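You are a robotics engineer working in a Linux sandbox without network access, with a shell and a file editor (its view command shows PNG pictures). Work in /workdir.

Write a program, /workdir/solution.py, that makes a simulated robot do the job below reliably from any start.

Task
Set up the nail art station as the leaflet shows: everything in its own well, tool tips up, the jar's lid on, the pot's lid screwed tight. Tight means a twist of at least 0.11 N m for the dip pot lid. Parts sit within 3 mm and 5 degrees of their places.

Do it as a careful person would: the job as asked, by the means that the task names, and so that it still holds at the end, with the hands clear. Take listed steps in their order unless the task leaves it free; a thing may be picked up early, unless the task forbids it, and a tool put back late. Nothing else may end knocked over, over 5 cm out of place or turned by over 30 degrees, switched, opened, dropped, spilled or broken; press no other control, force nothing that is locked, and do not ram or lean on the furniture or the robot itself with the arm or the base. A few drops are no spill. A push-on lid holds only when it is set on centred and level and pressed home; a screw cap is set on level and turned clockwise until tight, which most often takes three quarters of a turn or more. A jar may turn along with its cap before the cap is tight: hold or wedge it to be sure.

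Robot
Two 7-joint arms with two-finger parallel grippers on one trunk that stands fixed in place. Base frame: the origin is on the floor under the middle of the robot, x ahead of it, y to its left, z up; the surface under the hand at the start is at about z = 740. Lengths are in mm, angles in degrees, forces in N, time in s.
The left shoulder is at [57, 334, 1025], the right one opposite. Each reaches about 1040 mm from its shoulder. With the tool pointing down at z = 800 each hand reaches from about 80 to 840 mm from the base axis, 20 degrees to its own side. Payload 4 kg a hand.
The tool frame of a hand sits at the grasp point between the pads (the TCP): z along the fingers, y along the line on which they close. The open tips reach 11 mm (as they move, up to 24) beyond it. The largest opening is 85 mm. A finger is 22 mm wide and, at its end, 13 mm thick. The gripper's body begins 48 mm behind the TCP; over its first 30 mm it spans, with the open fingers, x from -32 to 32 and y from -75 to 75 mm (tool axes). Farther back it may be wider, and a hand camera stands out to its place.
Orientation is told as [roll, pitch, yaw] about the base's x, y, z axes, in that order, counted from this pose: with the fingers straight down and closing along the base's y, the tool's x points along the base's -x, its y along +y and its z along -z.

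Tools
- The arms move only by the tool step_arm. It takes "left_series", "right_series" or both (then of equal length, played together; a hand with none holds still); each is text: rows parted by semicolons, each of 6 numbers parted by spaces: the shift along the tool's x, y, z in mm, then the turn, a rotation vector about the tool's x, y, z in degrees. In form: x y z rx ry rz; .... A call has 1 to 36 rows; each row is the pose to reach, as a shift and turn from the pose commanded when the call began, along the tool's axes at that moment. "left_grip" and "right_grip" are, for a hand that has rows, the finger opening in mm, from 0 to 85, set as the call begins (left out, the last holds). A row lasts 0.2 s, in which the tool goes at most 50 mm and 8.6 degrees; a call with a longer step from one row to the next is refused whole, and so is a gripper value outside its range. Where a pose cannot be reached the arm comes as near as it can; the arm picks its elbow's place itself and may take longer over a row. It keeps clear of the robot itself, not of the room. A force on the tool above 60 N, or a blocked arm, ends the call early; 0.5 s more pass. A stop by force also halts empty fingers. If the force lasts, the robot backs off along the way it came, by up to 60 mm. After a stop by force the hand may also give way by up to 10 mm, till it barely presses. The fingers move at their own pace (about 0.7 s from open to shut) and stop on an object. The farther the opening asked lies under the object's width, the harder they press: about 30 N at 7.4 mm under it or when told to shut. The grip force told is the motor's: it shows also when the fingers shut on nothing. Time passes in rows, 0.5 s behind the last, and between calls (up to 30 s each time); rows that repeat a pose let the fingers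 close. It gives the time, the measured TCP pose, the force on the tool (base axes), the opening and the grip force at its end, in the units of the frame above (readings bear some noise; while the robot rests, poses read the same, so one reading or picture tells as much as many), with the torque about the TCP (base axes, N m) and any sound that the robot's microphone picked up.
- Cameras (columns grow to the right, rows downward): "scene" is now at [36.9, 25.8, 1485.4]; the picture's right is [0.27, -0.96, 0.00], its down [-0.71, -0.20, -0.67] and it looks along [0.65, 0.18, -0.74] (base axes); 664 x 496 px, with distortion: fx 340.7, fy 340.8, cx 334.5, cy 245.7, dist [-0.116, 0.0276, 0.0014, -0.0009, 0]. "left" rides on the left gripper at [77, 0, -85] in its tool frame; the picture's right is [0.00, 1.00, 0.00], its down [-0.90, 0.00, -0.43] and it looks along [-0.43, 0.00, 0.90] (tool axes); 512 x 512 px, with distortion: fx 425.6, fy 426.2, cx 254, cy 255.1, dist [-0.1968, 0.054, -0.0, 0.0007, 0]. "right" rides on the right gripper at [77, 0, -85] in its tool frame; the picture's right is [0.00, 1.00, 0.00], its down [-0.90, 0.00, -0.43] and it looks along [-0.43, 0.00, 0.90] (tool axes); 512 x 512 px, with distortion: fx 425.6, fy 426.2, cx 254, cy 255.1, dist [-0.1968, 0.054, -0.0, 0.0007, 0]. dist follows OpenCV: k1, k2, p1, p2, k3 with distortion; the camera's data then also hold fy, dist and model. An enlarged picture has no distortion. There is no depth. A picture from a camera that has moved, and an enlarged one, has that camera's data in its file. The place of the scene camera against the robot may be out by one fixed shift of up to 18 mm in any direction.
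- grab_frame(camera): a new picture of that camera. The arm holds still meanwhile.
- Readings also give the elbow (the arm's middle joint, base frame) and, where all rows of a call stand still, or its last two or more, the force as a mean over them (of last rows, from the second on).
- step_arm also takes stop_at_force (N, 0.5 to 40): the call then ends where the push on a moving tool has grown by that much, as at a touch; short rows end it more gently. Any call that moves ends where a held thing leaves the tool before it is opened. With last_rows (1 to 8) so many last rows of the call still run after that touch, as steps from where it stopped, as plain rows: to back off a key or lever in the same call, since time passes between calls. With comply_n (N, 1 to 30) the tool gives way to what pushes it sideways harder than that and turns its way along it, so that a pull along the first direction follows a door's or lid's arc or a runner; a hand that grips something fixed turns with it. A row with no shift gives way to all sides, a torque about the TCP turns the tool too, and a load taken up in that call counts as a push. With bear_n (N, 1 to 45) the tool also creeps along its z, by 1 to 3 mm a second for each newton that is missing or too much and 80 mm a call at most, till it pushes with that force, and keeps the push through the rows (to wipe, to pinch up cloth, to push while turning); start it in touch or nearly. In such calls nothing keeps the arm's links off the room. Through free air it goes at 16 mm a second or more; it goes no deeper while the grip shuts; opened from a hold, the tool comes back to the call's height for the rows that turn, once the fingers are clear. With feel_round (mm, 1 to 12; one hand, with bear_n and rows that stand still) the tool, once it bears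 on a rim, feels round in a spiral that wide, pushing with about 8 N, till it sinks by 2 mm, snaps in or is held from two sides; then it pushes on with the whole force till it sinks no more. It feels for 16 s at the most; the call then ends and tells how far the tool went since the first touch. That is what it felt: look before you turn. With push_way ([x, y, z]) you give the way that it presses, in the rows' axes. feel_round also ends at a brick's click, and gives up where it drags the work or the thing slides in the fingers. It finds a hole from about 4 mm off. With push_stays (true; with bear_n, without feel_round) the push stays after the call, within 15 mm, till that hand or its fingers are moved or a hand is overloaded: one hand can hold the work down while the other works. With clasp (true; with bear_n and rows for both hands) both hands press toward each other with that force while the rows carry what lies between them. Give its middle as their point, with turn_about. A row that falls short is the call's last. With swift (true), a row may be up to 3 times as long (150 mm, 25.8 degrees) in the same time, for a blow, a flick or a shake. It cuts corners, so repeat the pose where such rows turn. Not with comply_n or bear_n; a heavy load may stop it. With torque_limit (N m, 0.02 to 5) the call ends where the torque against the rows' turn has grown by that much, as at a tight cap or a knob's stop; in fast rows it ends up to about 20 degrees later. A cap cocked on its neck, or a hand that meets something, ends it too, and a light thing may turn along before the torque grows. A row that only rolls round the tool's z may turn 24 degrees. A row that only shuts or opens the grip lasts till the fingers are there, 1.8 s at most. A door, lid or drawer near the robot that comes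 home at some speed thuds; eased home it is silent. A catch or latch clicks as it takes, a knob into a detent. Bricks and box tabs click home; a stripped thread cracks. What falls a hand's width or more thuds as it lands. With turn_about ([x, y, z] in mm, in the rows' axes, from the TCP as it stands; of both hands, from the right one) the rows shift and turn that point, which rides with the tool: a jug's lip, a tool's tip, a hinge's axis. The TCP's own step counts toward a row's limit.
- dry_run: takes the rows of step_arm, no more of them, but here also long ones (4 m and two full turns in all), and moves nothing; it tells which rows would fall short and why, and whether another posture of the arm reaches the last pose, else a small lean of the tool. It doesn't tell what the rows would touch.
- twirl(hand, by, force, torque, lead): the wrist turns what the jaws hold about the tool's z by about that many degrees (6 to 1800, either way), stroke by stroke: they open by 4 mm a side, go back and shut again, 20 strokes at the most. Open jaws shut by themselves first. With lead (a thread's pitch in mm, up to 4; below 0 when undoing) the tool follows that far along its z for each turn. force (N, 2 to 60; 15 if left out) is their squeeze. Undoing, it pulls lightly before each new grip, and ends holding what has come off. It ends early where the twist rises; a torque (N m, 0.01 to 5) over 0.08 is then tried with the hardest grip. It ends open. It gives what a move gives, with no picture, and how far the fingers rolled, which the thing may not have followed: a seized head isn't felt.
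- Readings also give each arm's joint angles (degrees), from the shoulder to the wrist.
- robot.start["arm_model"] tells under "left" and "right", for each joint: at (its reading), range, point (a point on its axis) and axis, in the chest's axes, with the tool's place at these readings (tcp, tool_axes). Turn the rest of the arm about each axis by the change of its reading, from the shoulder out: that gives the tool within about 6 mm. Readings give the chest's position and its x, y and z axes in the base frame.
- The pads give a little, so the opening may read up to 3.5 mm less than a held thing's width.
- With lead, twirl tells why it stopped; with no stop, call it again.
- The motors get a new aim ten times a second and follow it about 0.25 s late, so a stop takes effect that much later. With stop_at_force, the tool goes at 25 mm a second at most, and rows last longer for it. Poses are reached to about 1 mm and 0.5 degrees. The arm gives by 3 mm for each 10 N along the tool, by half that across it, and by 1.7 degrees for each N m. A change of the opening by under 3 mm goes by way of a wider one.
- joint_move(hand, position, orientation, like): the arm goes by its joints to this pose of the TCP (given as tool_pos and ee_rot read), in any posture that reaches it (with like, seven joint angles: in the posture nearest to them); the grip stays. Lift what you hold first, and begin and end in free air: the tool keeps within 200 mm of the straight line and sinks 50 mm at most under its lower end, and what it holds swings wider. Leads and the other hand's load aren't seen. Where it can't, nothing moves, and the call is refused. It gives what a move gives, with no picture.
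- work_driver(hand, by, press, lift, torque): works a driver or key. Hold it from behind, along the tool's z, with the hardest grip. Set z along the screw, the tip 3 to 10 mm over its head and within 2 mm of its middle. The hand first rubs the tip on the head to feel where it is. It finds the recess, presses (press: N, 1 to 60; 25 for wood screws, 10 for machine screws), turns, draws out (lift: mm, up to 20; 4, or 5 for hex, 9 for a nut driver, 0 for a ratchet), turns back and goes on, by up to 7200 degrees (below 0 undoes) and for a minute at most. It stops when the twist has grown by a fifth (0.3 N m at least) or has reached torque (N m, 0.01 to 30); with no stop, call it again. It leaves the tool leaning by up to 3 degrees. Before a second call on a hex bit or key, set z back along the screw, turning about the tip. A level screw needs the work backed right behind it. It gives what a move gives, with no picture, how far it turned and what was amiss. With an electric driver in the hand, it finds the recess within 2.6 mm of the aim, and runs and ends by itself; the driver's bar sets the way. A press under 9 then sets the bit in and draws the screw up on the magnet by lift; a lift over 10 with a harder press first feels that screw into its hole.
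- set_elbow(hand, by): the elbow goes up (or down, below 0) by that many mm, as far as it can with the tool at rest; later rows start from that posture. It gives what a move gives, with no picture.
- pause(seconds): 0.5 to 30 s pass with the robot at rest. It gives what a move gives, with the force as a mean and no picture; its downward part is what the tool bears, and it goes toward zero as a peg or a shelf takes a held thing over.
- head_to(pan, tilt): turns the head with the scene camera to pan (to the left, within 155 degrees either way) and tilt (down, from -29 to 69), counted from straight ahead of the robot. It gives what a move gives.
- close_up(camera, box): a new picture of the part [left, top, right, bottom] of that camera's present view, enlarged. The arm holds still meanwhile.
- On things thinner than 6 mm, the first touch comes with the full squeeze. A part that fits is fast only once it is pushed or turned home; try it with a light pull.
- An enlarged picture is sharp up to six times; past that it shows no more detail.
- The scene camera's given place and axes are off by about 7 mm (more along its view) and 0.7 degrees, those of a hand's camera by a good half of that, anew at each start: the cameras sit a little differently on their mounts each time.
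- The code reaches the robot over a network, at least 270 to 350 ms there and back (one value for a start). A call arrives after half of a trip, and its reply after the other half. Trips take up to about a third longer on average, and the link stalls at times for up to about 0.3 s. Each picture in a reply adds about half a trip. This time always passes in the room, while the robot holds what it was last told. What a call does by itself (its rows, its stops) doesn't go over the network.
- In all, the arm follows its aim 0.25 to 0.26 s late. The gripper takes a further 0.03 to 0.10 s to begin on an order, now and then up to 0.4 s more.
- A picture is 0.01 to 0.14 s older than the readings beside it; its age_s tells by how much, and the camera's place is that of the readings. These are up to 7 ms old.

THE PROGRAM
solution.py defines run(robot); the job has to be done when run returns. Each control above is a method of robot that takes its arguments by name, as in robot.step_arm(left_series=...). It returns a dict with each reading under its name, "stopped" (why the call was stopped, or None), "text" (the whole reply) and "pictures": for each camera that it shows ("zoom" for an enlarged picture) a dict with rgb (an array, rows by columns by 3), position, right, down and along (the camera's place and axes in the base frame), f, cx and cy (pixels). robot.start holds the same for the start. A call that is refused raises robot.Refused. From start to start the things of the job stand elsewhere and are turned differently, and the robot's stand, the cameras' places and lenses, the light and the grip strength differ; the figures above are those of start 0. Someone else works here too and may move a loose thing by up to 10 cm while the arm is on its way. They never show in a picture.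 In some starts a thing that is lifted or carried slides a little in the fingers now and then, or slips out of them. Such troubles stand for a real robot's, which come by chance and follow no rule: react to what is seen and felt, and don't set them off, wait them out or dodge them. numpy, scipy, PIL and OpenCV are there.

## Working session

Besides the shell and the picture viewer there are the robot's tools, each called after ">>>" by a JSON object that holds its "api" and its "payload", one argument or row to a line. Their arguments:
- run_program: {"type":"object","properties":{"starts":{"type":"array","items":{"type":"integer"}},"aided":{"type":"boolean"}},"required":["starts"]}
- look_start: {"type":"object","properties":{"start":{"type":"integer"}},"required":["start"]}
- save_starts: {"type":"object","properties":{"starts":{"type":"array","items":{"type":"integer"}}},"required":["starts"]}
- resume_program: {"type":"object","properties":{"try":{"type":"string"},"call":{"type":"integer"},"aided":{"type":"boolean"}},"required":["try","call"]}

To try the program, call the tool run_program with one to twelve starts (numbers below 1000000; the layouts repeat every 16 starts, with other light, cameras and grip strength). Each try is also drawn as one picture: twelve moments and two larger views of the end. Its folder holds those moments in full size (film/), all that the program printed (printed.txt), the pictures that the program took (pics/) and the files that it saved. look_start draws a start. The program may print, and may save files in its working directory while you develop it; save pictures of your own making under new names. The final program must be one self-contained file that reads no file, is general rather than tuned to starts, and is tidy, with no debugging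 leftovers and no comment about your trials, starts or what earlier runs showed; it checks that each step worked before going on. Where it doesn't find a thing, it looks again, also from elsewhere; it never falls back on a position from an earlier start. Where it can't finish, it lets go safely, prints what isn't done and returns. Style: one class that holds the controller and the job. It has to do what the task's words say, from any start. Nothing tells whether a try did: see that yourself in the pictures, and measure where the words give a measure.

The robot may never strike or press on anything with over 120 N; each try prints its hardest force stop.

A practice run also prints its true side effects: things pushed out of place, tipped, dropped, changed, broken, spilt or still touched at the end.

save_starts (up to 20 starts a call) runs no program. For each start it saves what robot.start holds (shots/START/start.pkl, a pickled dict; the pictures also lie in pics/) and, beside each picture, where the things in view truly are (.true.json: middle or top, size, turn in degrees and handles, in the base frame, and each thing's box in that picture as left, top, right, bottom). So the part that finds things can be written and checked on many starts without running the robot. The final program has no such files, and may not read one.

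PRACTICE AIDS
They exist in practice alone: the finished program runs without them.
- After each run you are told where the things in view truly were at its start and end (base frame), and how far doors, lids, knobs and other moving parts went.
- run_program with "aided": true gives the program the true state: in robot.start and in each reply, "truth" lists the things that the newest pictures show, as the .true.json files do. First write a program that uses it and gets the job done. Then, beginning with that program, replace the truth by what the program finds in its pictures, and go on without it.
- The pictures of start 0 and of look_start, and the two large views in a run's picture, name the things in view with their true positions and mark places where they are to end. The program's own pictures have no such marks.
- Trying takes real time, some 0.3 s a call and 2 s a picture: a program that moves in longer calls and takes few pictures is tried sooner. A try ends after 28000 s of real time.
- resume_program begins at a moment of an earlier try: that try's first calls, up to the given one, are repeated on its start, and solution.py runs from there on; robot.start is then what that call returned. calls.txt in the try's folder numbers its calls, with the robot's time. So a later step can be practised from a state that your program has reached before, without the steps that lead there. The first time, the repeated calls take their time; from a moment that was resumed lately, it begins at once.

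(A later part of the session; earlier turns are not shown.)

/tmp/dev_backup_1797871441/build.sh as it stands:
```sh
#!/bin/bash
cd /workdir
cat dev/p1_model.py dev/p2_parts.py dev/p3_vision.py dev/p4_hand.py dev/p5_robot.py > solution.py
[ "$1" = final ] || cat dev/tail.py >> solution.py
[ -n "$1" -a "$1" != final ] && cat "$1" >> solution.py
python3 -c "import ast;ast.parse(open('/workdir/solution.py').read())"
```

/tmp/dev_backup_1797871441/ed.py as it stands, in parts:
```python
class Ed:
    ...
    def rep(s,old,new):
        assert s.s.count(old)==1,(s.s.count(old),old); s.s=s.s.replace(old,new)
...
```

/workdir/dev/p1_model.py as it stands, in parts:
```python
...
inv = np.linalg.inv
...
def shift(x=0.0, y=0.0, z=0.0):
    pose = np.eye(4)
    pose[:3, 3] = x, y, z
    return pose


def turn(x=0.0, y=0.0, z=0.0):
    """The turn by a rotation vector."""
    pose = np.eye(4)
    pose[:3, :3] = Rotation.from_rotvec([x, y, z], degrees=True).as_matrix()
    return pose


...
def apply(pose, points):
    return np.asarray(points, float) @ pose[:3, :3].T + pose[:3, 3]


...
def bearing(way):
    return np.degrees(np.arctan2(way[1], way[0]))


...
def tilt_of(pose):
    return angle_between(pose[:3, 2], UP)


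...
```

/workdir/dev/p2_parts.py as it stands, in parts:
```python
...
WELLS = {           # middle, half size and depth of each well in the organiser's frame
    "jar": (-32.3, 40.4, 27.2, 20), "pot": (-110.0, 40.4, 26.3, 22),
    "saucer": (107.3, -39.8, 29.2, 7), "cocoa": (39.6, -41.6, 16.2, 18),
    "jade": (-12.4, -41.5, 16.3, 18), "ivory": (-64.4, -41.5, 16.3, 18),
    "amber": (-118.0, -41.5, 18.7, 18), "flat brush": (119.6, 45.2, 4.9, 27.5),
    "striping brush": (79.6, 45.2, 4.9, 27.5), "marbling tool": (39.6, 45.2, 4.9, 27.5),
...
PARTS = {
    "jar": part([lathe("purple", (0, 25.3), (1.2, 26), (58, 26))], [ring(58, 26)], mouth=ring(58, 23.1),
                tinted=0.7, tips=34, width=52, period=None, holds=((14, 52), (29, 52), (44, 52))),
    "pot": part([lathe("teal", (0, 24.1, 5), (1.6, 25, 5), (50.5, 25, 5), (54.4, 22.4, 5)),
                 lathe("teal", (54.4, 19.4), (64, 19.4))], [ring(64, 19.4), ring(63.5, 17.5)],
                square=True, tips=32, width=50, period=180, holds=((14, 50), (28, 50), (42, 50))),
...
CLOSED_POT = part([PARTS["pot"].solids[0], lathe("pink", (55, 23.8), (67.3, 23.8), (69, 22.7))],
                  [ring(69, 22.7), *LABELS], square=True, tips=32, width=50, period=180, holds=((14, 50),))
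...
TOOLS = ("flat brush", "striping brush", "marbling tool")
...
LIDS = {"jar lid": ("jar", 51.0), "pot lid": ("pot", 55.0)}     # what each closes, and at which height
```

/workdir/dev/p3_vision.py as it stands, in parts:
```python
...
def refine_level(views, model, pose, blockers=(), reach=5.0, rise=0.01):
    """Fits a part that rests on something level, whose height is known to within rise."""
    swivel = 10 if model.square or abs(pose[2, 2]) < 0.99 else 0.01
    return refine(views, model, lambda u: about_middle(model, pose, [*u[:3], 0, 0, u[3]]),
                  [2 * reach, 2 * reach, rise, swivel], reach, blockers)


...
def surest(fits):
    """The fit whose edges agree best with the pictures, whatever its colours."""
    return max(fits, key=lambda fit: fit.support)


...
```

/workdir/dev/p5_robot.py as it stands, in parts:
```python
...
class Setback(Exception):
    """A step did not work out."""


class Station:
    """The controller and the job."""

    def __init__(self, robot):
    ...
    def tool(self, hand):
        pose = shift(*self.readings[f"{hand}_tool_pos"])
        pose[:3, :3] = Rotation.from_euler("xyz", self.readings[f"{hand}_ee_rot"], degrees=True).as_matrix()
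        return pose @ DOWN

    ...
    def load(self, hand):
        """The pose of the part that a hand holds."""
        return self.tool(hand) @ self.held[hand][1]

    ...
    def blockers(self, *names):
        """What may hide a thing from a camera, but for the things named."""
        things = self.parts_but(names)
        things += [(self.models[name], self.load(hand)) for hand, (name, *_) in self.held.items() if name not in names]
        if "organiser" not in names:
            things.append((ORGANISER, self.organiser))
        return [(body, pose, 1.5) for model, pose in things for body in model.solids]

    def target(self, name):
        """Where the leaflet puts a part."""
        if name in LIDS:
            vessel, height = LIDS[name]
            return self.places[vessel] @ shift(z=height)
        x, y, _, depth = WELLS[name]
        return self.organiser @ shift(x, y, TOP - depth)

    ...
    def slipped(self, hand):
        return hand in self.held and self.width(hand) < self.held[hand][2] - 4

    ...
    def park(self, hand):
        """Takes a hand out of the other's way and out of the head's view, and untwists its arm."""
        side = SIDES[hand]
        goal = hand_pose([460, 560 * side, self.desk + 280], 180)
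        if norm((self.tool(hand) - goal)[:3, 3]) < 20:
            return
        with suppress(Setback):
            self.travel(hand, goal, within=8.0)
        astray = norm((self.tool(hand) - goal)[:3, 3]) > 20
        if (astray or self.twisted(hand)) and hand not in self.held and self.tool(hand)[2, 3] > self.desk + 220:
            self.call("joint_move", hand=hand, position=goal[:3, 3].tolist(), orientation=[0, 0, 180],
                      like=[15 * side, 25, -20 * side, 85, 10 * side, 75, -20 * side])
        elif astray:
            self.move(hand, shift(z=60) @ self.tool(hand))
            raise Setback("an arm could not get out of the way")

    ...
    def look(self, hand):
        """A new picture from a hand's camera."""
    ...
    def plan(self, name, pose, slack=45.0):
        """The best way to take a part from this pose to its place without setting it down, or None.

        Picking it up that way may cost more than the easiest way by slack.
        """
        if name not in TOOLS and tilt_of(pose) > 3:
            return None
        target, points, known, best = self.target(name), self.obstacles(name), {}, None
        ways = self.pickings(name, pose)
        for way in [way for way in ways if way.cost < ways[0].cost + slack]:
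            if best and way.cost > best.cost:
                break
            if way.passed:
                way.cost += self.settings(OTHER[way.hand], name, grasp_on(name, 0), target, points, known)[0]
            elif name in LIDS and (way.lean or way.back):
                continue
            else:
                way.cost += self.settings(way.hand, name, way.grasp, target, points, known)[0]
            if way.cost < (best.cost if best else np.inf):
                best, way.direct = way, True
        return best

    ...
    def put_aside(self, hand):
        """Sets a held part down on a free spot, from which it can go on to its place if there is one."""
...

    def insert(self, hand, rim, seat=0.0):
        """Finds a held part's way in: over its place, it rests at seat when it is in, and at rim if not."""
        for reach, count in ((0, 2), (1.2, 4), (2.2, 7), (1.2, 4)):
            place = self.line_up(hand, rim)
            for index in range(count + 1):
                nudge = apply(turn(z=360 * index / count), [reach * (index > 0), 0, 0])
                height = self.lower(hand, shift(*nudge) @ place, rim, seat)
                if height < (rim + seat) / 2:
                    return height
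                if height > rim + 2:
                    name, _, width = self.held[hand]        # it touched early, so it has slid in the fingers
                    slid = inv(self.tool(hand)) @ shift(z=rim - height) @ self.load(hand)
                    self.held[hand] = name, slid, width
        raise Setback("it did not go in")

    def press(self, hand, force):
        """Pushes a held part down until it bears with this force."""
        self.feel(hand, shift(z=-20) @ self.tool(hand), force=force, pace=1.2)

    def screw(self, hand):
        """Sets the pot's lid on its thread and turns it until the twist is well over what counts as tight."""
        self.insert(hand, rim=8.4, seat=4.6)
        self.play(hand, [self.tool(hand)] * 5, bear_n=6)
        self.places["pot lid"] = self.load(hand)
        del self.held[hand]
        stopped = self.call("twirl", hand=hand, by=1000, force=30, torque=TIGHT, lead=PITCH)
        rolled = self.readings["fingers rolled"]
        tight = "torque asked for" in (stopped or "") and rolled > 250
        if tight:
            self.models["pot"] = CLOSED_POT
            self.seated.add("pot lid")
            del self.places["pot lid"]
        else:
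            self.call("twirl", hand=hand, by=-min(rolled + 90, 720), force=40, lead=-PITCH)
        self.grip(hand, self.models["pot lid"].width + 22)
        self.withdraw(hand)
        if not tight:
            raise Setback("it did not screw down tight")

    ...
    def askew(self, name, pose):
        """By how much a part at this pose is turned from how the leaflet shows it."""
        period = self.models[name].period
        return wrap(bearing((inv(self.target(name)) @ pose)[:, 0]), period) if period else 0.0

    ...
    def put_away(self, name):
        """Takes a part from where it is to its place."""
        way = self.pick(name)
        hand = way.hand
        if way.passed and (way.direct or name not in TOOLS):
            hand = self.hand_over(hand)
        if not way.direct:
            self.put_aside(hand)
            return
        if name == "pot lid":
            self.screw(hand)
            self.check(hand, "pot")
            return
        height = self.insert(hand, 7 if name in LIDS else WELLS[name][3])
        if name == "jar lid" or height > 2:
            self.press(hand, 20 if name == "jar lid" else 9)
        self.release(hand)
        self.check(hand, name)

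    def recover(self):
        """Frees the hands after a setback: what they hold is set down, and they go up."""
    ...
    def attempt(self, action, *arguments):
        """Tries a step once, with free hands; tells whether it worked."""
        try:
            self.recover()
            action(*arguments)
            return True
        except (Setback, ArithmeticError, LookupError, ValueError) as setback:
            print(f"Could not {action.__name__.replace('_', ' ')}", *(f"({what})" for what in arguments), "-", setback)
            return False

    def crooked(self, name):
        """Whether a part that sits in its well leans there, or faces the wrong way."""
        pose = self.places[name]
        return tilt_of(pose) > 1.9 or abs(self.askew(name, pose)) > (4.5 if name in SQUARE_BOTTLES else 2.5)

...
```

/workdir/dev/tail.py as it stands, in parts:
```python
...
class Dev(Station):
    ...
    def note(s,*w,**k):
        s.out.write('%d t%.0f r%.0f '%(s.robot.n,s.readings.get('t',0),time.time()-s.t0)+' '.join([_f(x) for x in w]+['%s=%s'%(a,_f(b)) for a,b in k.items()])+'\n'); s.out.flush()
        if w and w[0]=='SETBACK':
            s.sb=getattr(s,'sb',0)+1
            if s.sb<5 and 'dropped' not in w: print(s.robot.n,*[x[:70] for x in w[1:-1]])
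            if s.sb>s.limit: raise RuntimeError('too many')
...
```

```bash
cd /workdir/dev
python3 - <<'EOF'
from ed import Ed
with Ed('p5_robot.py') as e:
    e.rep('''    """A step did not work out."""

''','''    """A step did not work out."""


MISHAPS = (Setback, ArithmeticError, LookupError, ValueError)       # the last three come of fits that go astray

''')
    e.rep('''        if name not in TOOLS and tilt_of(pose) > 3:
            return None
''','''        if name not in TOOLS and tilt_of(pose) > 3 or name in LIDS and LIDS[name][0] not in self.places:
            return None
''')
    e.rep('''    def insert(self, hand, rim, seat=0.0):
        """Finds a held part's way in: over its place, it rests at seat when it is in, and at rim if not."""
        for reach, count in ((0, 2), (1.2, 4), (2.2, 7), (1.2, 4)):
            place = self.line_up(hand, rim)
            for index in range(count + 1):
                nudge = apply(turn(z=360 * index / count), [reach * (index > 0), 0, 0])
                height = self.lower(hand, shift(*nudge) @ place, rim, seat)
                if height < (rim + seat) / 2:
                    return height
                if height > rim + 2:
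                    name, _, width = self.held[hand]        # it touched early, so it has slid in the fingers
                    slid = inv(self.tool(hand)) @ shift(z=rim - height) @ self.load(hand)
                    self.held[hand] = name, slid, width
        raise Setback("it did not go in")
''','''    def insert(self, hand, rim, seat=0.0, place=None):
        """Finds a held part's way in: over its place, it rests at seat when it is in, and at rim if not."""
        for reach, count in ((0, 2), (1.2, 4), (2.2, 7), (1.2, 4)):
            aim = self.line_up(hand, rim) if place is None else place
            for index in range(count + 1):
                nudge = apply(turn(z=360 * index / count), [reach * (index > 0), 0, 0])
                height = self.lower(hand, shift(*nudge) @ aim, rim, seat)
                if height < (rim + seat) / 2:
                    return height
                if height > rim + 2:
                    name, _, width = self.held[hand]        # it touched early, so it has slid in the fingers
                    slid = inv(self.tool(hand)) @ shift(z=rim - height) @ self.load(hand)
                    self.held[hand] = name, slid, width
        raise Setback("it did not go in")

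    def set_lid(self, hand, rim, seat=0.0):
        """Sets a held lid on its vessel; a vessel that has come up with the lid is put back into its well."""
        lid = self.held[hand]
        name, height = LIDS[lid[0]]
        try:
            self.insert(hand, rim, seat)
        except Setback:
            if name in self.places or self.slipped(hand):
                raise
            view, under = self.look(hand), self.load(hand) @ shift(z=-height - seat)
            model, yaws = (CLOSED_POT, range(0, 180, 10)) if name == "pot" else (PARTS[name], [0])
            fit = surest(refine_level([view], model, under @ turn(z=yaw), self.blockers(name), reach=2, rise=1)
                         for yaw in yaws)
            if fit.support < 0.5:
                raise
            self.held[hand] = name, inv(self.tool(hand)) @ fit.pose, lid[2]
            yaw = bearing((inv(self.target(name)) @ fit.pose)[:, 0]) - self.askew(name, fit.pose)
            self.insert(hand, WELLS[name][3], place=self.target(name) @ turn(z=yaw))
            self.places[name] = self.load(hand)
            self.seated.add(name)
            self.held[hand] = lid
''')
    e.rep('''        self.insert(hand, rim=8.4, seat=4.6)
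''','''        self.set_lid(hand, rim=8.4, seat=5.3)
''')
    e.rep('''        height = self.insert(hand, 7 if name in LIDS else WELLS[name][3])
        if name == "jar lid" or height > 2:
            self.press(hand, 20 if name == "jar lid" else 9)
''','''        if name == "jar lid":
            self.set_lid(hand, rim=7)
            self.press(hand, 20)
        elif self.insert(hand, WELLS[name][3]) > 2:
            self.press(hand, 9)
''')
    e.rep('''            with suppress(Setback):
                self.put_aside(hand)
''','''            with suppress(*MISHAPS):
                self.put_aside(hand)
''')
    e.rep('''        except (Setback, ArithmeticError, LookupError, ValueError) as setback:
''','''        except MISHAPS as setback:
''')
EOF
cat > exp7.py <<'EOF'


class Hang(Dev):
    limit=8
    fake=False
    def line_up(s,hand,rim):
        if s.fake=='done': s.fake=False
        return super().line_up(hand,rim)
    def lower(s,hand,place,rim,seat):
        h=super().lower(hand,place,rim,seat)
        if s.fake and s.held[hand][0]=='pot lid' and h<6.8:
            s.fake='done'; s.note('FAKED'); return 8.4
        return h
    def work(s):
        def do(n):
            for _ in range(4):
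                if n in s.seated: break
                s.attempt(s.put_away,n)
        do('jar'); do('pot'); do('jar lid')
        s.seated.discard('jar lid'); s.note('AGAIN'); do('jar lid')
        s.fake=True; do('pot lid')
        if 'pot' in s.seated and s.crooked('pot'): s.attempt(s.true_up,'pot')
        s.attempt(s.inspect)
Dev_=Dev; Dev=Hang
EOF
./build.sh dev/exp7.py; sed -n '/^def part(/,/^def gap/p' p1_model.py; sed -n '/^def outline(/,/^def shown_share/p' p3_vision.py
```

```text
def part(solids, rims=(), square=False, mouth=None, tinted=1.0, **facts):
    """A part: its convex bodies, the one of its telling colour first, and its sharp edges.

    The mouth is one more edge, the inner one of a hollow end; tinted is the share of its outline that has its colour.
    """
    corners = np.vstack([body.corners for body in solids])
    rims = rims if mouth is None else [*rims, mouth]
    return SimpleNamespace(solids=solids, rims=rims, corners=corners, height=corners[:, 2].max(),
                           radius=norm(corners[:, :2], axis=1).max(), square=square, mouth=mouth, tinted=tinted,
                           skin=np.vstack([skin(body) for body in solids]), **facts)


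def gap(bodies, pose, points):
def outline(view, model, pose, blockers=()):
    """Points on the edges that a part shows at this pose, with their normals in the picture."""
    eye = view.pose[:3, 3]
    loops = []
    for index, body in enumerate(model.solids):
        if body.colour is None:
            continue
        local = apply(inv(view.pose) @ pose, body.corners)
        flat = (local[:, :2] / np.maximum(local[:, 2:], 1.0)).astype(np.float32)
        order = cv2.convexHull(flat, clockwise=False, returnPoints=False).ravel()
        loops.append((index, body.corners[order]))
    loops += [(-1, rim) for rim in model.rims]
    pitch = max(model.radius, model.height / 2) ** 0.5 / 2.6
    points, tangents, owners = [], [], []
    for index, loop in loops:
        sides = np.roll(loop, -1, 0) - loop
        shares = np.maximum(norm(sides, axis=1) / pitch, 0.6)
        ends = np.cumsum(shares)
        marks = np.arange(0.5, ends[-1])
        which = np.searchsorted(ends, marks)
        points.append(loop[which] + sides[which] * (1 - (ends[which] - marks) / shares[which])[:, None])
        tangents.append(sides[which] / norm(sides[which], axis=1)[:, None])
        owners.append(np.full(len(marks), index))
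    points, tangents, owners = np.vstack(points), np.vstack(tangents), np.concatenate(owners)
    world = apply(pose, points)
    pixels = project(view, world)
    along = project(view, apply(pose, points + 0.1 * tangents)) - pixels
    normals = np.c_[along[:, 1], -along[:, 0]] / (norm(along, axis=1)[:, None] + 1e-9)
    facing = ~hidden(eye, world, [(body, pose, -0.25) for body in model.solids])
    shown = facing & ~hidden(eye, world, [*view.blockers, *blockers])
    return SimpleNamespace(points=points[shown], normals=normals[shown], owners=owners[shown],
                           whole=max(facing.sum(), 1))


def shown_share(view, model, pose, blockers):
```

>>> {"api": "run_program", "payload": {
  "starts": [152,126,115,117],
  "aided": true
}}

```text
start 152: the program ran to its end; ended at 431 s after 155 calls; force stops 0; side effects: none; picture: runs/044_start152/film.png
truly, at the start (base frame, mm): desk organiser middle [517.0, 100.0, 757.0], turned 0.0 degrees; amber polish bottle middle [383.0, -105.0, 778.0], turned 163.0 degrees; ivory polish bottle middle [567.0, -58.0, 778.0], turned 36.0 degrees; jade polish bottle middle [652.0, -161.0, 778.0], turned -123.0 degrees; cocoa polish bottle middle [505.0, -233.0, 778.0], turned 92.0 degrees; mixing saucer middle [486.0, -158.0, 749.0], turned 24.0 degrees; dip pot middle [682.0, 277.0, 772.0], turned 38.0 degrees; wipes jar middle [852.0, 305.0, 769.0], turned 9.0 degrees; wipes jar lid middle [582.0, 403.0, 755.0], turned 10.0 degrees; marbling tool middle [429.0, 305.0, 758.0], turned -85.0 degrees; striping brush middle [436.0, 266.0, 758.0], turned -85.0 degrees; flat brush middle [423.0, 345.0, 758.0], turned -85.0 degrees; dip pot lid middle [612.0, -258.0, 747.0], turned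 119.0 degrees; brush rest middle [417.0, 304.0, 749.0], turned -85.0 degrees; teal mailer right inner wall middle [493.0, 504.0, 741.0], turned to -0.0 degrees (shut 90.0, open 0.0); teal mailer right wall top middle [493.0, 535.0, 741.0], turned to -0.0 degrees (shut 90.0, open 0.0)
truly, at the end (base frame, mm): desk organiser middle [517.0, 100.0, 757.0], turned 0.0 degrees; amber polish bottle middle [383.0, -105.0, 778.0], turned 163.0 degrees; ivory polish bottle middle [567.0, -58.0, 778.0], turned 36.0 degrees; jade polish bottle middle [652.0, -161.0, 778.0], turned -123.0 degrees; cocoa polish bottle middle [505.0, -233.0, 778.0], turned 92.0 degrees; mixing saucer middle [486.0, -158.0, 749.0], turned 24.0 degrees; dip pot middle [407.0, 140.0, 784.0], turned -1.0 degrees; wipes jar middle [485.0, 139.0, 783.0], turned 115.0 degrees; wipes jar lid middle [484.0, 140.0, 820.0], turned -18.0 degrees; marbling tool middle [429.0, 305.0, 758.0], turned -85.0 degrees; striping brush middle [436.0, 266.0, 758.0], turned -85.0 degrees; flat brush middle [423.0, 345.0, 758.0], turned -85.0 degrees; dip pot lid middle [407.0, 140.0, 814.0], turned -1.0 degrees; wrist rest middle [433.0, -520.0, 757.0], turned -92.0 degrees; teal mailer right outer wall middle [493.0, 565.0, 741.0], turned to -0.0 degrees (shut 90.0, open 0.0); teal mailer right wall top middle [493.0, 535.0, 741.0], turned to -0.0 degrees (shut 90.0, open 0.0)
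truly, parts that move: teal mailer right inner wall turns from 90 (shut) to 0 (open) degrees: -0 at the start, -0 to -0 on the way, -0 at the end; teal mailer right wall top turns from 90 (shut) to 0 (open) degrees: -0 at the start, -0 to -0 on the way, -0 at the end; teal mailer right outer wall turns from 90 (shut) to 0 (open) degrees: -0 at the start, -0 to -0 on the way, -0 at the end; teal mailer right front ear turns from 90 (shut) to 0 (open) degrees: -0 at the start, -0 to -0 on the way, -0 at the end; teal mailer right back ear turns from 90 (shut) to 0 (open) degrees: 0 at the start, 0 to 0 on the way, 0 at the end
Not done: saucer, cocoa, jade, ivory, amber, flat brush, striping brush, marbling tool.

start 126: the program ran to its end; ended at 559 s after 220 calls; force stops 0; side effects: none; picture: runs/044_start126/film.png
truly, at the start (base frame, mm): desk organiser middle [598.0, 140.0, 757.0], turned -90.0 degrees; amber polish bottle middle [465.0, 42.0, 778.0], turned 136.0 degrees; ivory polish bottle middle [592.0, -138.0, 778.0], turned 167.0 degrees; jade polish bottle middle [600.0, -72.0, 778.0], turned -99.0 degrees; cocoa polish bottle middle [717.0, 119.0, 778.0], turned -94.0 degrees; mixing saucer middle [670.0, -68.0, 749.0], turned 28.0 degrees; dip pot middle [780.0, 201.0, 772.0], turned 153.0 degrees; wipes jar middle [673.0, 522.0, 769.0], turned 157.0 degrees; wipes jar lid middle [783.0, 329.0, 755.0], turned 115.0 degrees; marbling tool middle [546.0, 414.0, 758.0], turned -88.0 degrees; striping brush middle [551.0, 374.0, 758.0], turned -88.0 degrees; flat brush middle [544.0, 454.0, 758.0], turned -88.0 degrees; dip pot lid middle [672.0, -179.0, 747.0], turned 120.0 degrees; brush rest middle [534.0, 414.0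, 749.0], turned -88.0 degrees
truly, at the end (base frame, mm): desk organiser middle [598.0, 140.0, 757.0], turned -90.0 degrees; amber polish bottle middle [465.0, 42.0, 778.0], turned 136.0 degrees; ivory polish bottle middle [592.0, -138.0, 778.0], turned 167.0 degrees; jade polish bottle middle [600.0, -72.0, 778.0], turned -99.0 degrees; cocoa polish bottle middle [717.0, 119.0, 778.0], turned -94.0 degrees; mixing saucer middle [670.0, -68.0, 749.0], turned 28.0 degrees; dip pot middle [639.0, 250.0, 784.0], turned 0.0 degrees; wipes jar middle [638.0, 171.0, 783.0], turned 142.0 degrees; wipes jar lid middle [639.0, 171.0, 820.0], turned 119.0 degrees; marbling tool middle [546.0, 414.0, 758.0], turned -88.0 degrees; striping brush middle [551.0, 374.0, 758.0], turned -88.0 degrees; flat brush middle [544.0, 454.0, 758.0], turned -88.0 degrees; dip pot lid middle [639.0, 250.0, 814.0], turned -103.0 degrees; dust collector case middle [583.0, -670.0, 780.0], turned -90.0 degrees; teal mailer right front ear middle [515.0, 674.0, 741.0], turned to -0.0 degrees (shut 90.0, open 0.0); wrist rest middle [533.0, -420.0, 757.0], turned -92.0 degrees
truly, parts that move: teal mailer right front ear turns from 90 (shut) to 0 (open) degrees: -0 at the start, -0 to -0 on the way, -0 at the end; teal mailer right inner wall turns from 90 (shut) to 0 (open) degrees: -0 at the start, -0 to -0 on the way, -0 at the end; teal mailer right wall top turns from 90 (shut) to 0 (open) degrees: -0 at the start, -0 to -0 on the way, -0 at the end; teal mailer right back ear turns from 90 (shut) to 0 (open) degrees: 0 at the start, 0 to 0 on the way, 0 at the end
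Not done: saucer, cocoa, jade, ivory, amber, flat brush, striping brush, marbling tool.

start 115: the program ran to its end; ended at 498 s after 186 calls; force stops 0; side effects: none; picture: runs/044_start115/film.png
truly, at the start (base frame, mm): desk organiser middle [394.0, -4.0, 757.0], turned -95.0 degrees; amber polish bottle middle [377.0, -233.0, 778.0], turned -26.0 degrees; ivory polish bottle middle [632.0, -244.0, 778.0], turned 57.0 degrees; jade polish bottle middle [304.0, -255.0, 778.0], turned -116.0 degrees; cocoa polish bottle middle [453.0, -204.0, 778.0], turned -144.0 degrees; mixing saucer middle [528.0, -270.0, 749.0], turned 107.0 degrees; dip pot middle [547.0, 22.0, 772.0], turned 134.0 degrees; wipes jar middle [592.0, 351.0, 769.0], turned -135.0 degrees; wipes jar lid middle [575.0, 196.0, 755.0], turned -127.0 degrees; marbling tool middle [405.0, 296.0, 758.0], turned -58.0 degrees; striping brush middle [429.0, 264.0, 758.0], turned -58.0 degrees; flat brush middle [382.0, 329.0, 758.0], turned -58.0 degrees; dip pot lid middle [707.0, -293.0, 747.0], turned 179.0 degrees; station leaflet middle [766.0, 70.0, 873.0], turned -92.0 degrees; brush rest middle [394.0, 289.0, 749.0], turned -58.0 degrees; pleated filter middle [448.0, -515.0, 750.0], turned -94.0 degrees
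truly, at the end (base frame, mm): desk organiser middle [394.0, -4.0, 757.0], turned -95.0 degrees; amber polish bottle middle [377.0, -233.0, 778.0], turned -26.0 degrees; ivory polish bottle middle [632.0, -244.0, 778.0], turned 57.0 degrees; jade polish bottle middle [304.0, -255.0, 778.0], turned -116.0 degrees; cocoa polish bottle middle [453.0, -204.0, 778.0], turned -144.0 degrees; mixing saucer middle [528.0, -270.0, 749.0], turned 107.0 degrees; dip pot middle [445.0, 102.0, 784.0], turned 85.0 degrees; wipes jar middle [436.0, 24.0, 783.0], turned -174.0 degrees; wipes jar lid middle [436.0, 25.0, 820.0], turned -135.0 degrees; marbling tool middle [405.0, 296.0, 758.0], turned -58.0 degrees; striping brush middle [429.0, 264.0, 758.0], turned -58.0 degrees; flat brush middle [382.0, 329.0, 758.0], turned -58.0 degrees; dip pot lid middle [445.0, 102.0, 814.0], turned 45.0 degrees; pleated filter middle [448.0, -515.0, 750.0], turned -94.0 degrees; teal mailer right back ear middle [471.0, 524.0, 741.0], turned to 0.0 degrees (shut 90.0, open 0.0); pleated filter middle [448.0, -630.0, 750.0], turned -85.0 degrees
truly, parts that move: teal mailer right back ear turns from 90 (shut) to 0 (open) degrees: 0 at the start, 0 to 0 on the way, 0 at the end; teal mailer back wall turns from 90 (shut) to 0 (open) degrees: -0 at the start, -0 to -0 on the way, -0 at the end; teal mailer right outer wall turns from 90 (shut) to 0 (open) degrees: -0 at the start, -0 to -0 on the way, -0 at the end; teal mailer right lid wing turns from 90 (shut) to 0 (open) degrees: 0 at the start, 0 to 0 on the way, 0 at the end
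126 pot lid it was moved
Not done: saucer, cocoa, jade, ivory, amber, flat brush, striping brush, marbling tool.

start 117: the program ran to its end; ended at 458 s after 177 calls; force stops 0; side effects: none; picture: runs/044_start117/film.png
truly, at the start (base frame, mm): desk organiser middle [382.0, -7.0, 757.0], turned -82.0 degrees; amber polish bottle middle [372.0, -246.0, 778.0], turned 5.0 degrees; ivory polish bottle middle [459.0, -223.0, 778.0], turned -91.0 degrees; jade polish bottle middle [383.0, -309.0, 778.0], turned 145.0 degrees; cocoa polish bottle middle [551.0, -95.0, 778.0], turned 157.0 degrees; mixing saucer middle [535.0, -171.0, 749.0], turned 105.0 degrees; dip pot middle [355.0, 418.0, 772.0], turned -51.0 degrees; wipes jar middle [525.0, 417.0, 769.0], turned 57.0 degrees; wipes jar lid middle [716.0, 223.0, 755.0], turned 53.0 degrees; marbling tool middle [452.0, 284.0, 758.0], turned -121.0 degrees; striping brush middle [434.0, 249.0, 758.0], turned -121.0 degrees; flat brush middle [471.0, 320.0, 758.0], turned -121.0 degrees; dip pot lid middle [555.0, 39.0, 747.0], turned -154.0 degrees; brush rest middle [442.0, 291.0, 749.0], turned -121.0 degrees; teal mailer right inner wall middle [393.0, 505.0, 741.0], turned to -0.0 degrees (shut 90.0, open 0.0); station leaflet middle [753.0, -86.0, 873.0], turned -81.0 degrees
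truly, at the end (base frame, mm): desk organiser middle [382.0, -7.0, 757.0], turned -82.0 degrees; amber polish bottle middle [372.0, -246.0, 778.0], turned 5.0 degrees; ivory polish bottle middle [459.0, -223.0, 778.0], turned -91.0 degrees; jade polish bottle middle [383.0, -309.0, 778.0], turned 145.0 degrees; cocoa polish bottle middle [551.0, -95.0, 778.0], turned 157.0 degrees; mixing saucer middle [535.0, -171.0, 749.0], turned 105.0 degrees; dip pot middle [405.0, 108.0, 784.0], turned -82.0 degrees; wipes jar middle [418.0, 30.0, 783.0], turned 20.0 degrees; wipes jar lid middle [417.0, 29.0, 820.0], turned 45.0 degrees; marbling tool middle [452.0, 284.0, 758.0], turned -121.0 degrees; striping brush middle [434.0, 249.0, 758.0], turned -121.0 degrees; flat brush middle [471.0, 320.0, 758.0], turned -121.0 degrees; dip pot lid middle [405.0, 108.0, 814.0], turned 19.0 degrees; pleated filter middle [448.0, -580.0, 750.0], turned -85.0 degrees; teal mailer right back ear middle [471.0, 574.0, 741.0], turned to 0.0 degrees (shut 90.0, open 0.0); teal mailer right outer wall middle [393.0, 565.0, 741.0], turned to -0.0 degrees (shut 90.0, open 0.0)
truly, parts that move: teal mailer right inner wall turns from 90 (shut) to 0 (open) degrees: -0 at the start, -0 to -0 on the way, -0 at the end; teal mailer right back ear turns from 90 (shut) to 0 (open) degrees: 0 at the start, 0 to 0 on the way, 0 at the end; teal mailer right outer wall turns from 90 (shut) to 0 (open) degrees: -0 at the start, -0 to -0 on the way, -0 at the end; teal mailer right wall top turns from 90 (shut) to 0 (open) degrees: -0 at the start, -0 to -0 on the way, -0 at the end; teal mailer right lid wing turns from 90 (shut) to 0 (open) degrees: 0 at the start, 0 to 0 on the way, 0 at the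 end
Not done: saucer, cocoa, jade, ivory, amber, flat brush, striping brush, marbling tool.
```

```bash
cd /workdir; for s in 152 126 115 117; do echo "== $s"; sed -n '/AGAIN/,$p' runs/044_start$s/trace.txt | grep -v "^   \. " | grep -v " organiser \[" | cut -c1-170; done
```

```text
== 152
82 t227 r342 AGAIN
82 t227 r344 choose jar lid left [149.6, 0.0, 0.0] cost=22.73 lean=0 back=0.00 more=20 direct=True
84 t231 r349 sight jar lid 0.28 [483.6, 140.0, 806.0]@-30.4 err[-0.4, -0.0, 1.0] true@-19.0/0
84 t231 r350 choose jar lid left [149.6, 0.0, 0.0] cost=22.75 lean=0 back=0.00 more=20 direct=True
87 t237 r356 sight jar lid 0.22 [483.5, 140.2, 806.0]@-30.4 err[-0.5, 0.2, 1.0] true@-19.0/0
90 t242 r361 closed jar lid 15.80 err[0.0, -0.4, 1.0] true@-19.0/0
92 t245 r369 load jar lid [-0.1, 0.2, 0.3] [-0.0, 0.8, -0.3] err[-0.3, -0.3, 1.2] true@-18.0/1
96 t255 r380 lower jar lid -0.86 [-0.5, -0.5]
100 t262 r393 in place jar lid True 0.89 [0.1, -0.1] 0.00 err[0.2, -0.6, 1.4] true@-18.0/0
100 t262 r395 choose pot lid right [-180.0, 0.0, 0.0] cost=26.84 lean=0 back=0.00 more=20 direct=True
103 t272 r404 sight pot lid 3.47 [611.3, -257.7, 740.0]@0.0 err[-0.7, 0.3, -0.0] true@119.0/0
103 t272 r406 choose pot lid right [-180.0, 0.0, 0.0] cost=24.71 lean=0 back=0.00 more=20 direct=True
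106 t279 r413 sight pot lid 0.44 [610.9, -257.6, 740.0]@0.0 err[-1.1, 0.4, -0.0] true@119.0/0
109 t284 r419 closed pot lid 47.30 err[-1.4, 0.4, -0.0] true@119.0/0
112 t293 r435 load pot lid [0.5, -0.1, -1.0] [0.0, 0.2, 0.1] err[-0.1, -0.6, 0.4] true@178.0/0
115 t300 r443 lower pot lid 5.97 [0.0, -0.3]
115 t300 r443 FAKED
117 t304 r450 lower pot lid 5.87 [-0.1, 0.1]
117 t304 r450 FAKED
120 t309 r457 lower pot lid 6.27 [0.0, 0.4]
120 t309 r457 FAKED
122 t312 r464 load pot lid [0.2, -0.0, -0.2] [0.1, 0.1, 0.1] err[-0.3, 0.1, 0.8] true@164.0/0
128 t327 r485 lower pot 0.66 [0.4, -0.3]
130 t329 r536 twirl 512.00 the twist at the wrist rose to the torque asked for
133 t378 r542 in place pot True 0.91 [-0.4, 0.3] -5.04 err[0.5, 0.1, 1.1] true@-5.0/0
133 t378 r542 choose pot left [175.1, 0.0, 0.0] cost=10.10 lean=0 back=0.00 more=20 direct=True
136 t389 r550 sight pot 0.71 [405.9, 139.9, 753.1]@175.2 err[-0.1, -0.1, 1.1] true@-5.0/0
136 t389 r551 choose pot left [175.2, 0.0, 0.0] cost=7.50 lean=0 back=0.00 more=20 direct=True
139 t394 r556 sight pot 0.50 [405.8, 139.4, 753.1]@175.5 err[-0.2, -0.6, 1.1] true@-5.0/0
142 t400 r563 closed pot 49.80 err[-0.7, -0.1, 1.1] true@-5.0/0
146 t404 r568 in place pot True 0.88 [-0.9, 0.2] -0.37 err[-1.2, 0.0, 0.9] true@-1.0/0
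154 t424 r589 in place pot True 0.89 [-0.0, 0.3] -0.77 err[-0.3, 0.1, 1.8] true@-1.0/0
154 t424 r589 in place jar lid True 0.90 [0.0, -0.3] 0.00 err[0.1, -1.1, 0.8] true@-18.0/0
== 126
119 t281 r408 AGAIN
119 t281 r409 choose jar lid left [164.7, 0.0, 0.0] cost=22.42 lean=0 back=0.00 more=20 direct=True
121 t285 r414 sight jar lid 0.36 [637.2, 170.4, 805.4]@-0.3 err[0.2, 0.4, 0.4] true@118.0/0
121 t285 r415 choose jar lid left [164.7, 0.0, 0.0] cost=22.43 lean=0 back=0.00 more=20 direct=True
124 t291 r421 sight jar lid 0.22 [637.4, 170.6, 805.4]@-0.3 err[0.4, 0.6, 0.4] true@118.0/0
128 t297 r428 closed jar lid 15.00 err[-0.4, 0.5, 0.4] true@118.0/0
130 t301 r437 load jar lid [-0.2, 0.2, 0.0] [0.0, 0.2, -0.1] err[-0.6, -0.7, 0.6] true@118.0/0
137 t316 r454 lower jar lid -1.36 [0.7, 0.6]
141 t323 r468 in place jar lid True 0.87 [0.4, 0.6] 0.00 err[-0.3, 0.1, 1.1] true@119.0/0
141 t323 r472 choose pot lid right [-180.0, 0.0, 0.0] cost=3.50 lean=0 back=0.00 more=20 direct=False
144 t336 r482 sight pot lid 2.44 [671.6, -178.9, 740.0]@0.0 err[-0.4, 0.1, -0.0] true@120.0/0
144 t336 r485 choose pot lid right [-180.0, 0.0, 0.0] cost=0.81 lean=0 back=0.00 more=20 direct=False
147 t343 r491 sight pot lid 0.56 [671.5, -179.4, 740.0]@0.0 err[-0.5, -0.4, -0.0] true@120.0/0
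151 t350 r497 closed pot lid 47.30 err[-0.7, 0.2, -1.0] true@120.0/1
154 t358 r510 load pot lid [0.2, -0.1, -1.2] [0.2, 0.3, 0.2] err[-0.7, -1.1, 0.6] true@149.0/1
159 t369 r522 choose pot lid left [164.7, -0.0, 0.0] cost=46.49 lean=0 back=0.00 more=20 direct=True
162 t381 r531 sight pot lid 0.38 [638.0, 40.3, 774.4]@29.7 err[-1.0, 0.3, 0.4] true@149.0/0
162 t381 r534 choose pot lid left [164.7, -0.0, 0.0] cost=42.86 lean=0 back=0.00 more=20 direct=True
166 t390 r542 sight pot lid 0.61 [637.4, 40.5, 774.4]@29.7 err[-1.6, 0.5, 0.4] true@149.0/0
169 t396 r547 closed pot lid 46.70 err[-0.8, 0.5, 0.4] true@150.0/0
171 t401 r558 load pot lid [0.3, 0.3, -0.6] [0.1, -0.2, 0.1] err[-0.2, 0.4, 1.2] true@166.0/0
177 t413 r571 lower pot lid 5.53 [-0.2, 0.1]
177 t413 r571 FAKED
179 t417 r576 lower pot lid 5.82 [0.6, -0.2]
179 t417 r576 FAKED
184 t424 r586 lower pot lid 5.43 [-0.6, 0.4]
184 t424 r586 FAKED
186 t428 r595 load pot lid [0.1, -0.0, -0.1] [0.0, 0.0, -0.1] err[-0.4, -0.4, 1.7] true@166.0/0
190 t443 r616 lower pot 0.63 [0.8, -0.4]
192 t445 r691 twirl 535.00 the twist at the wrist rose to the torque asked for
195 t504 r696 in place pot True 0.66 [-0.2, -0.0] 3.68 err[-0.1, 0.6, 0.5] true@-4.0/0
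195 t504 r697 choose pot left [93.7, 0.0, 0.0] cost=16.97 lean=0 back=0.00 more=20 direct=True
197 t508 r701 sight pot 0.18 [638.0, 249.7, 752.5]@86.4 err[0.0, 0.7, 0.5] true@-4.0/0
197 t508 r702 choose pot left [86.4, 0.0, 0.0] cost=16.69 lean=0 back=0.00 more=20 direct=True
200 t513 r707 sight pot 0.43 [638.1, 250.1, 752.5]@86.5 err[0.1, 1.1, 0.5] true@-4.0/0
205 t522 r716 closed pot 50.00 err[-0.4, 0.5, 0.5] true@-3.0/0
209 t526 r724 in place pot True 0.91 [0.6, 0.9] -0.73 err[-0.1, 1.4, 0.9] true@0.0/0
219 t551 r750 in place pot True 0.82 [0.6, 0.7] -0.15 err[-0.0, 1.1, 1.2] true@0.0/0
219 t551 r751 in place jar lid True 0.90 [0.1, 0.6] 0.00 err[-0.7, 0.8, 0.3] true@119.0/0
== 115
99 t259 r366 AGAIN
99 t259 r368 choose jar lid left [145.7, 0.0, 0.0] cost=21.82 lean=0 back=0.00 more=20 direct=True
101 t264 r373 sight jar lid 0.27 [435.6, 24.9, 806.1]@-4.3 err[0.6, -0.1, 1.1] true@-132.0/0
101 t264 r374 choose jar lid left [145.7, 0.0, 0.0] cost=21.85 lean=0 back=0.00 more=20 direct=True
104 t270 r381 find jar lid 0.62 0.82 [435.4, 25.0, 805.9]@-34.7 err[0.4, -0.0, 0.9] true@-132.0/0
104 t270 r382 find jar lid 0.62 0.82 [435.4, 25.0, 805.9]@-34.7 err[0.4, -0.0, 0.9] true@-132.0/0
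104 t270 r382 sight jar lid 0.05 [435.5, 24.9, 806.1]@-4.3 err[0.5, -0.1, 1.1] true@-132.0/0
108 t278 r389 closed jar lid 15.50 err[0.4, -0.4, 1.1] true@-133.0/0
110 t281 r396 load jar lid [-0.3, -0.1, 0.1] [0.0, -1.0, 0.2] err[-0.3, 0.1, 0.9] true@-134.0/0
116 t294 r411 lower jar lid 0.06 [-0.3, -1.1]
120 t301 r425 in place jar lid True 0.89 [-0.5, 0.3] 0.00 err[-0.9, 0.0, 0.7] true@-135.0/0
120 t301 r426 choose pot lid right [-180.0, 0.0, 0.0] cost=26.97 lean=0 back=0.00 more=20 direct=True
123 t311 r435 sight pot lid 0.93 [706.4, -292.4, 740.0]@0.0 err[-0.6, 0.6, -0.0] true@179.0/0
123 t311 r436 choose pot lid right [-180.0, 0.0, 0.0] cost=24.68 lean=0 back=0.00 more=20 direct=True
126 t317 r442 find pot lid 0.04 0.03 [718.5, -310.6, 740.0]@0.0 err[-18.5, 43.4, -1.0] true@-177.0/1
126 t317 r443 find pot lid 0.91 0.92 [726.9, -333.9, 740.0]@-0.0 err[-10.1, 20.1, -1.0] true@-177.0/1
126 t317 r443 sight pot lid 46.28 [726.9, -333.9, 740.0]@0.0 err[-10.1, 20.1, -1.0] true@-177.0/1
126 t317 r443 SETBACK pot lid it was moved @pick<put_away
128 t322 r448 choose pot lid right [-180.0, 0.0, 0.0] cost=25.13 lean=0 back=0.00 more=20 direct=True
130 t325 r452 find pot lid 0.10 0.13 [743.4, -358.6, 740.0]@0.0 err[-1.6, 11.4, -0.0] true@-175.0/0
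130 t325 r453 find pot lid 0.92 0.92 [744.1, -369.9, 740.0]@0.0 err[-0.9, 0.1, -0.0] true@-175.0/0
130 t325 r453 sight pot lid 39.94 [744.1, -369.9, 740.0]@0.0 err[-0.9, 0.1, -0.0] true@-175.0/0
130 t325 r454 choose pot lid right [-180.0, 0.0, 0.0] cost=28.71 lean=0 back=0.00 more=20 direct=True
134 t333 r461 sight pot lid 0.43 [743.7, -369.9, 740.0]@0.0 err[-1.3, 0.1, -0.0] true@-175.0/0
137 t339 r466 closed pot lid 47.10 err[-1.5, 0.0, -1.0] true@-174.0/0
140 t350 r484 load pot lid [0.4, 0.1, -1.4] [-0.0, -0.3, 0.0] err[-0.2, -0.3, 0.4] true@-135.0/0
145 t359 r494 lower pot lid 7.92 [0.1, 0.2]
148 t365 r500 lower pot lid 5.11 [-0.4, -0.8]
148 t365 r500 FAKED
150 t369 r506 lower pot lid 5.02 [-0.1, 0.0]
150 t369 r506 FAKED
152 t373 r514 load pot lid [0.1, 0.0, -0.2] [-0.1, -0.7, -0.1] err[-0.1, -0.5, 0.9] true@-89.0/1
160 t391 r536 lower pot 1.39 [-0.1, 1.1]
162 t393 r594 twirl 553.00 the twist at the wrist rose to the torque asked for
165 t451 r600 in place pot True 0.77 [-0.5, 0.2] -4.68 err[0.2, 0.1, 1.1] true@81.0/0
165 t451 r600 choose pot right [-99.6, 0.0, 0.0] cost=9.85 lean=0 back=0.00 more=20 direct=True
167 t456 r605 sight pot 0.27 [443.5, 102.3, 753.1]@81.2 err[0.5, 0.3, 1.1] true@81.0/0
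167 t456 r606 choose pot right [-98.8, 0.0, 0.0] cost=8.20 lean=0 back=0.00 more=20 direct=True
170 t461 r610 sight pot 0.37 [443.6, 101.9, 753.1]@81.2 err[0.6, -0.1, 1.1] true@81.0/0
173 t468 r617 closed pot 49.90 err[-0.1, 0.4, 1.1] true@81.0/0
177 t472 r624 in place pot True 0.86 [0.7, 0.1] 0.87 err[-0.3, -0.7, 0.9] true@85.0/0
185 t490 r646 in place pot True 0.85 [0.5, 0.1] -0.15 err[-0.5, -0.8, 1.0] true@85.0/0
185 t490 r647 in place jar lid True 0.87 [-1.0, 0.4] 0.00 err[-0.6, -0.8, 0.2] true@-135.0/0
== 117
95 t242 r357 AGAIN
95 t242 r359 choose jar lid left [143.4, 0.0, 0.0] cost=22.66 lean=0 back=0.00 more=20 direct=True
97 t246 r364 find jar lid 0.61 0.82 [418.0, 29.8, 806.2]@-36.6 err[0.0, -0.2, 1.2] true@46.0/0
97 t246 r365 find jar lid 0.61 0.82 [418.0, 29.8, 806.2]@-36.6 err[0.0, -0.2, 1.2] true@46.0/0
97 t246 r365 sight jar lid 0.26 [418.0, 29.8, 806.1]@-6.6 err[0.0, -0.2, 1.1] true@46.0/0
97 t246 r367 choose jar lid left [143.4, 0.0, 0.0] cost=22.66 lean=0 back=0.00 more=20 direct=True
101 t255 r376 sight jar lid 0.16 [418.2, 29.9, 806.1]@-6.6 err[0.2, -0.1, 1.1] true@46.0/0
104 t260 r380 closed jar lid 15.80 err[0.1, -0.4, 1.1] true@46.0/0
106 t263 r387 load jar lid [-0.4, -0.1, 0.5] [-0.0, 0.1, -0.0] err[-0.0, -0.0, 1.1] true@46.0/0
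113 t276 r401 lower jar lid -0.51 [-0.4, -0.8]
117 t283 r412 in place jar lid True 0.82 [-0.2, -1.3] 0.00 err[0.6, 0.0, 1.1] true@45.0/0
117 t283 r415 choose pot lid left [150.0, 0.0, 0.0] cost=25.67 lean=0 back=0.00 more=20 direct=True
119 t290 r421 sight pot lid 0.37 [554.6, 39.4, 740.0]@-0.0 err[-0.4, 0.4, -0.0] true@-154.0/0
119 t290 r424 choose pot lid left [150.0, 0.0, 0.0] cost=24.66 lean=0 back=0.00 more=20 direct=True
122 t297 r431 sight pot lid 0.39 [554.6, 39.8, 740.0]@-0.0 err[-0.4, 0.8, -0.0] true@-154.0/0
125 t302 r437 closed pot lid 47.20 err[-1.1, -0.1, -1.0] true@-155.0/1
127 t307 r448 load pot lid [0.6, -0.2, -1.0] [0.3, -0.2, 0.0] err[0.8, 1.0, 0.9] true@-161.0/1
131 t317 r459 lower pot lid 5.09 [-0.4, -0.1]
131 t317 r459 FAKED
135 t323 r469 lower pot lid 4.99 [0.3, -0.6]
135 t323 r469 FAKED
139 t329 r479 lower pot lid 5.39 [0.8, -0.8]
139 t329 r479 FAKED
141 t333 r488 load pot lid [0.0, -0.0, -0.2] [0.2, -1.4, -0.2] err[-0.7, 0.4, 0.7] true@-117.0/1
149 t349 r508 lower pot 1.14 [-0.6, -0.6]
151 t351 r559 twirl 532.00 the twist at the wrist rose to the torque asked for
154 t400 r564 in place pot True 0.80 [-0.2, -0.0] -5.04 err[0.5, -0.1, 0.8] true@-87.0/0
154 t400 r565 choose pot left [93.3, 0.0, 0.0] cost=12.38 lean=0 back=0.00 more=20 direct=True
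156 t405 r569 sight pot 0.23 [405.4, 108.1, 752.8]@92.4 err[0.4, 0.1, 0.8] true@-87.0/0
156 t405 r570 choose pot left [92.4, 0.0, 0.0] cost=10.32 lean=0 back=0.00 more=20 direct=True
159 t409 r574 sight pot 0.54 [405.7, 107.7, 752.8]@92.1 err[0.7, -0.3, 0.8] true@-87.0/0
163 t417 r580 closed pot 50.00 err[-0.0, 0.2, 0.8] true@-88.0/0
167 t421 r588 in place pot True 0.93 [-1.0, 0.3] 0.14 err[0.1, -0.1, 1.3] true@-82.0/0
176 t450 r617 in place pot True 0.88 [-0.8, 0.0] 0.51 err[0.3, -0.4, 1.9] true@-82.0/0
176 t450 r618 in place jar lid True 0.86 [-0.6, -1.3] 0.00 err[0.7, 0.2, 0.9] true@45.0/0
```

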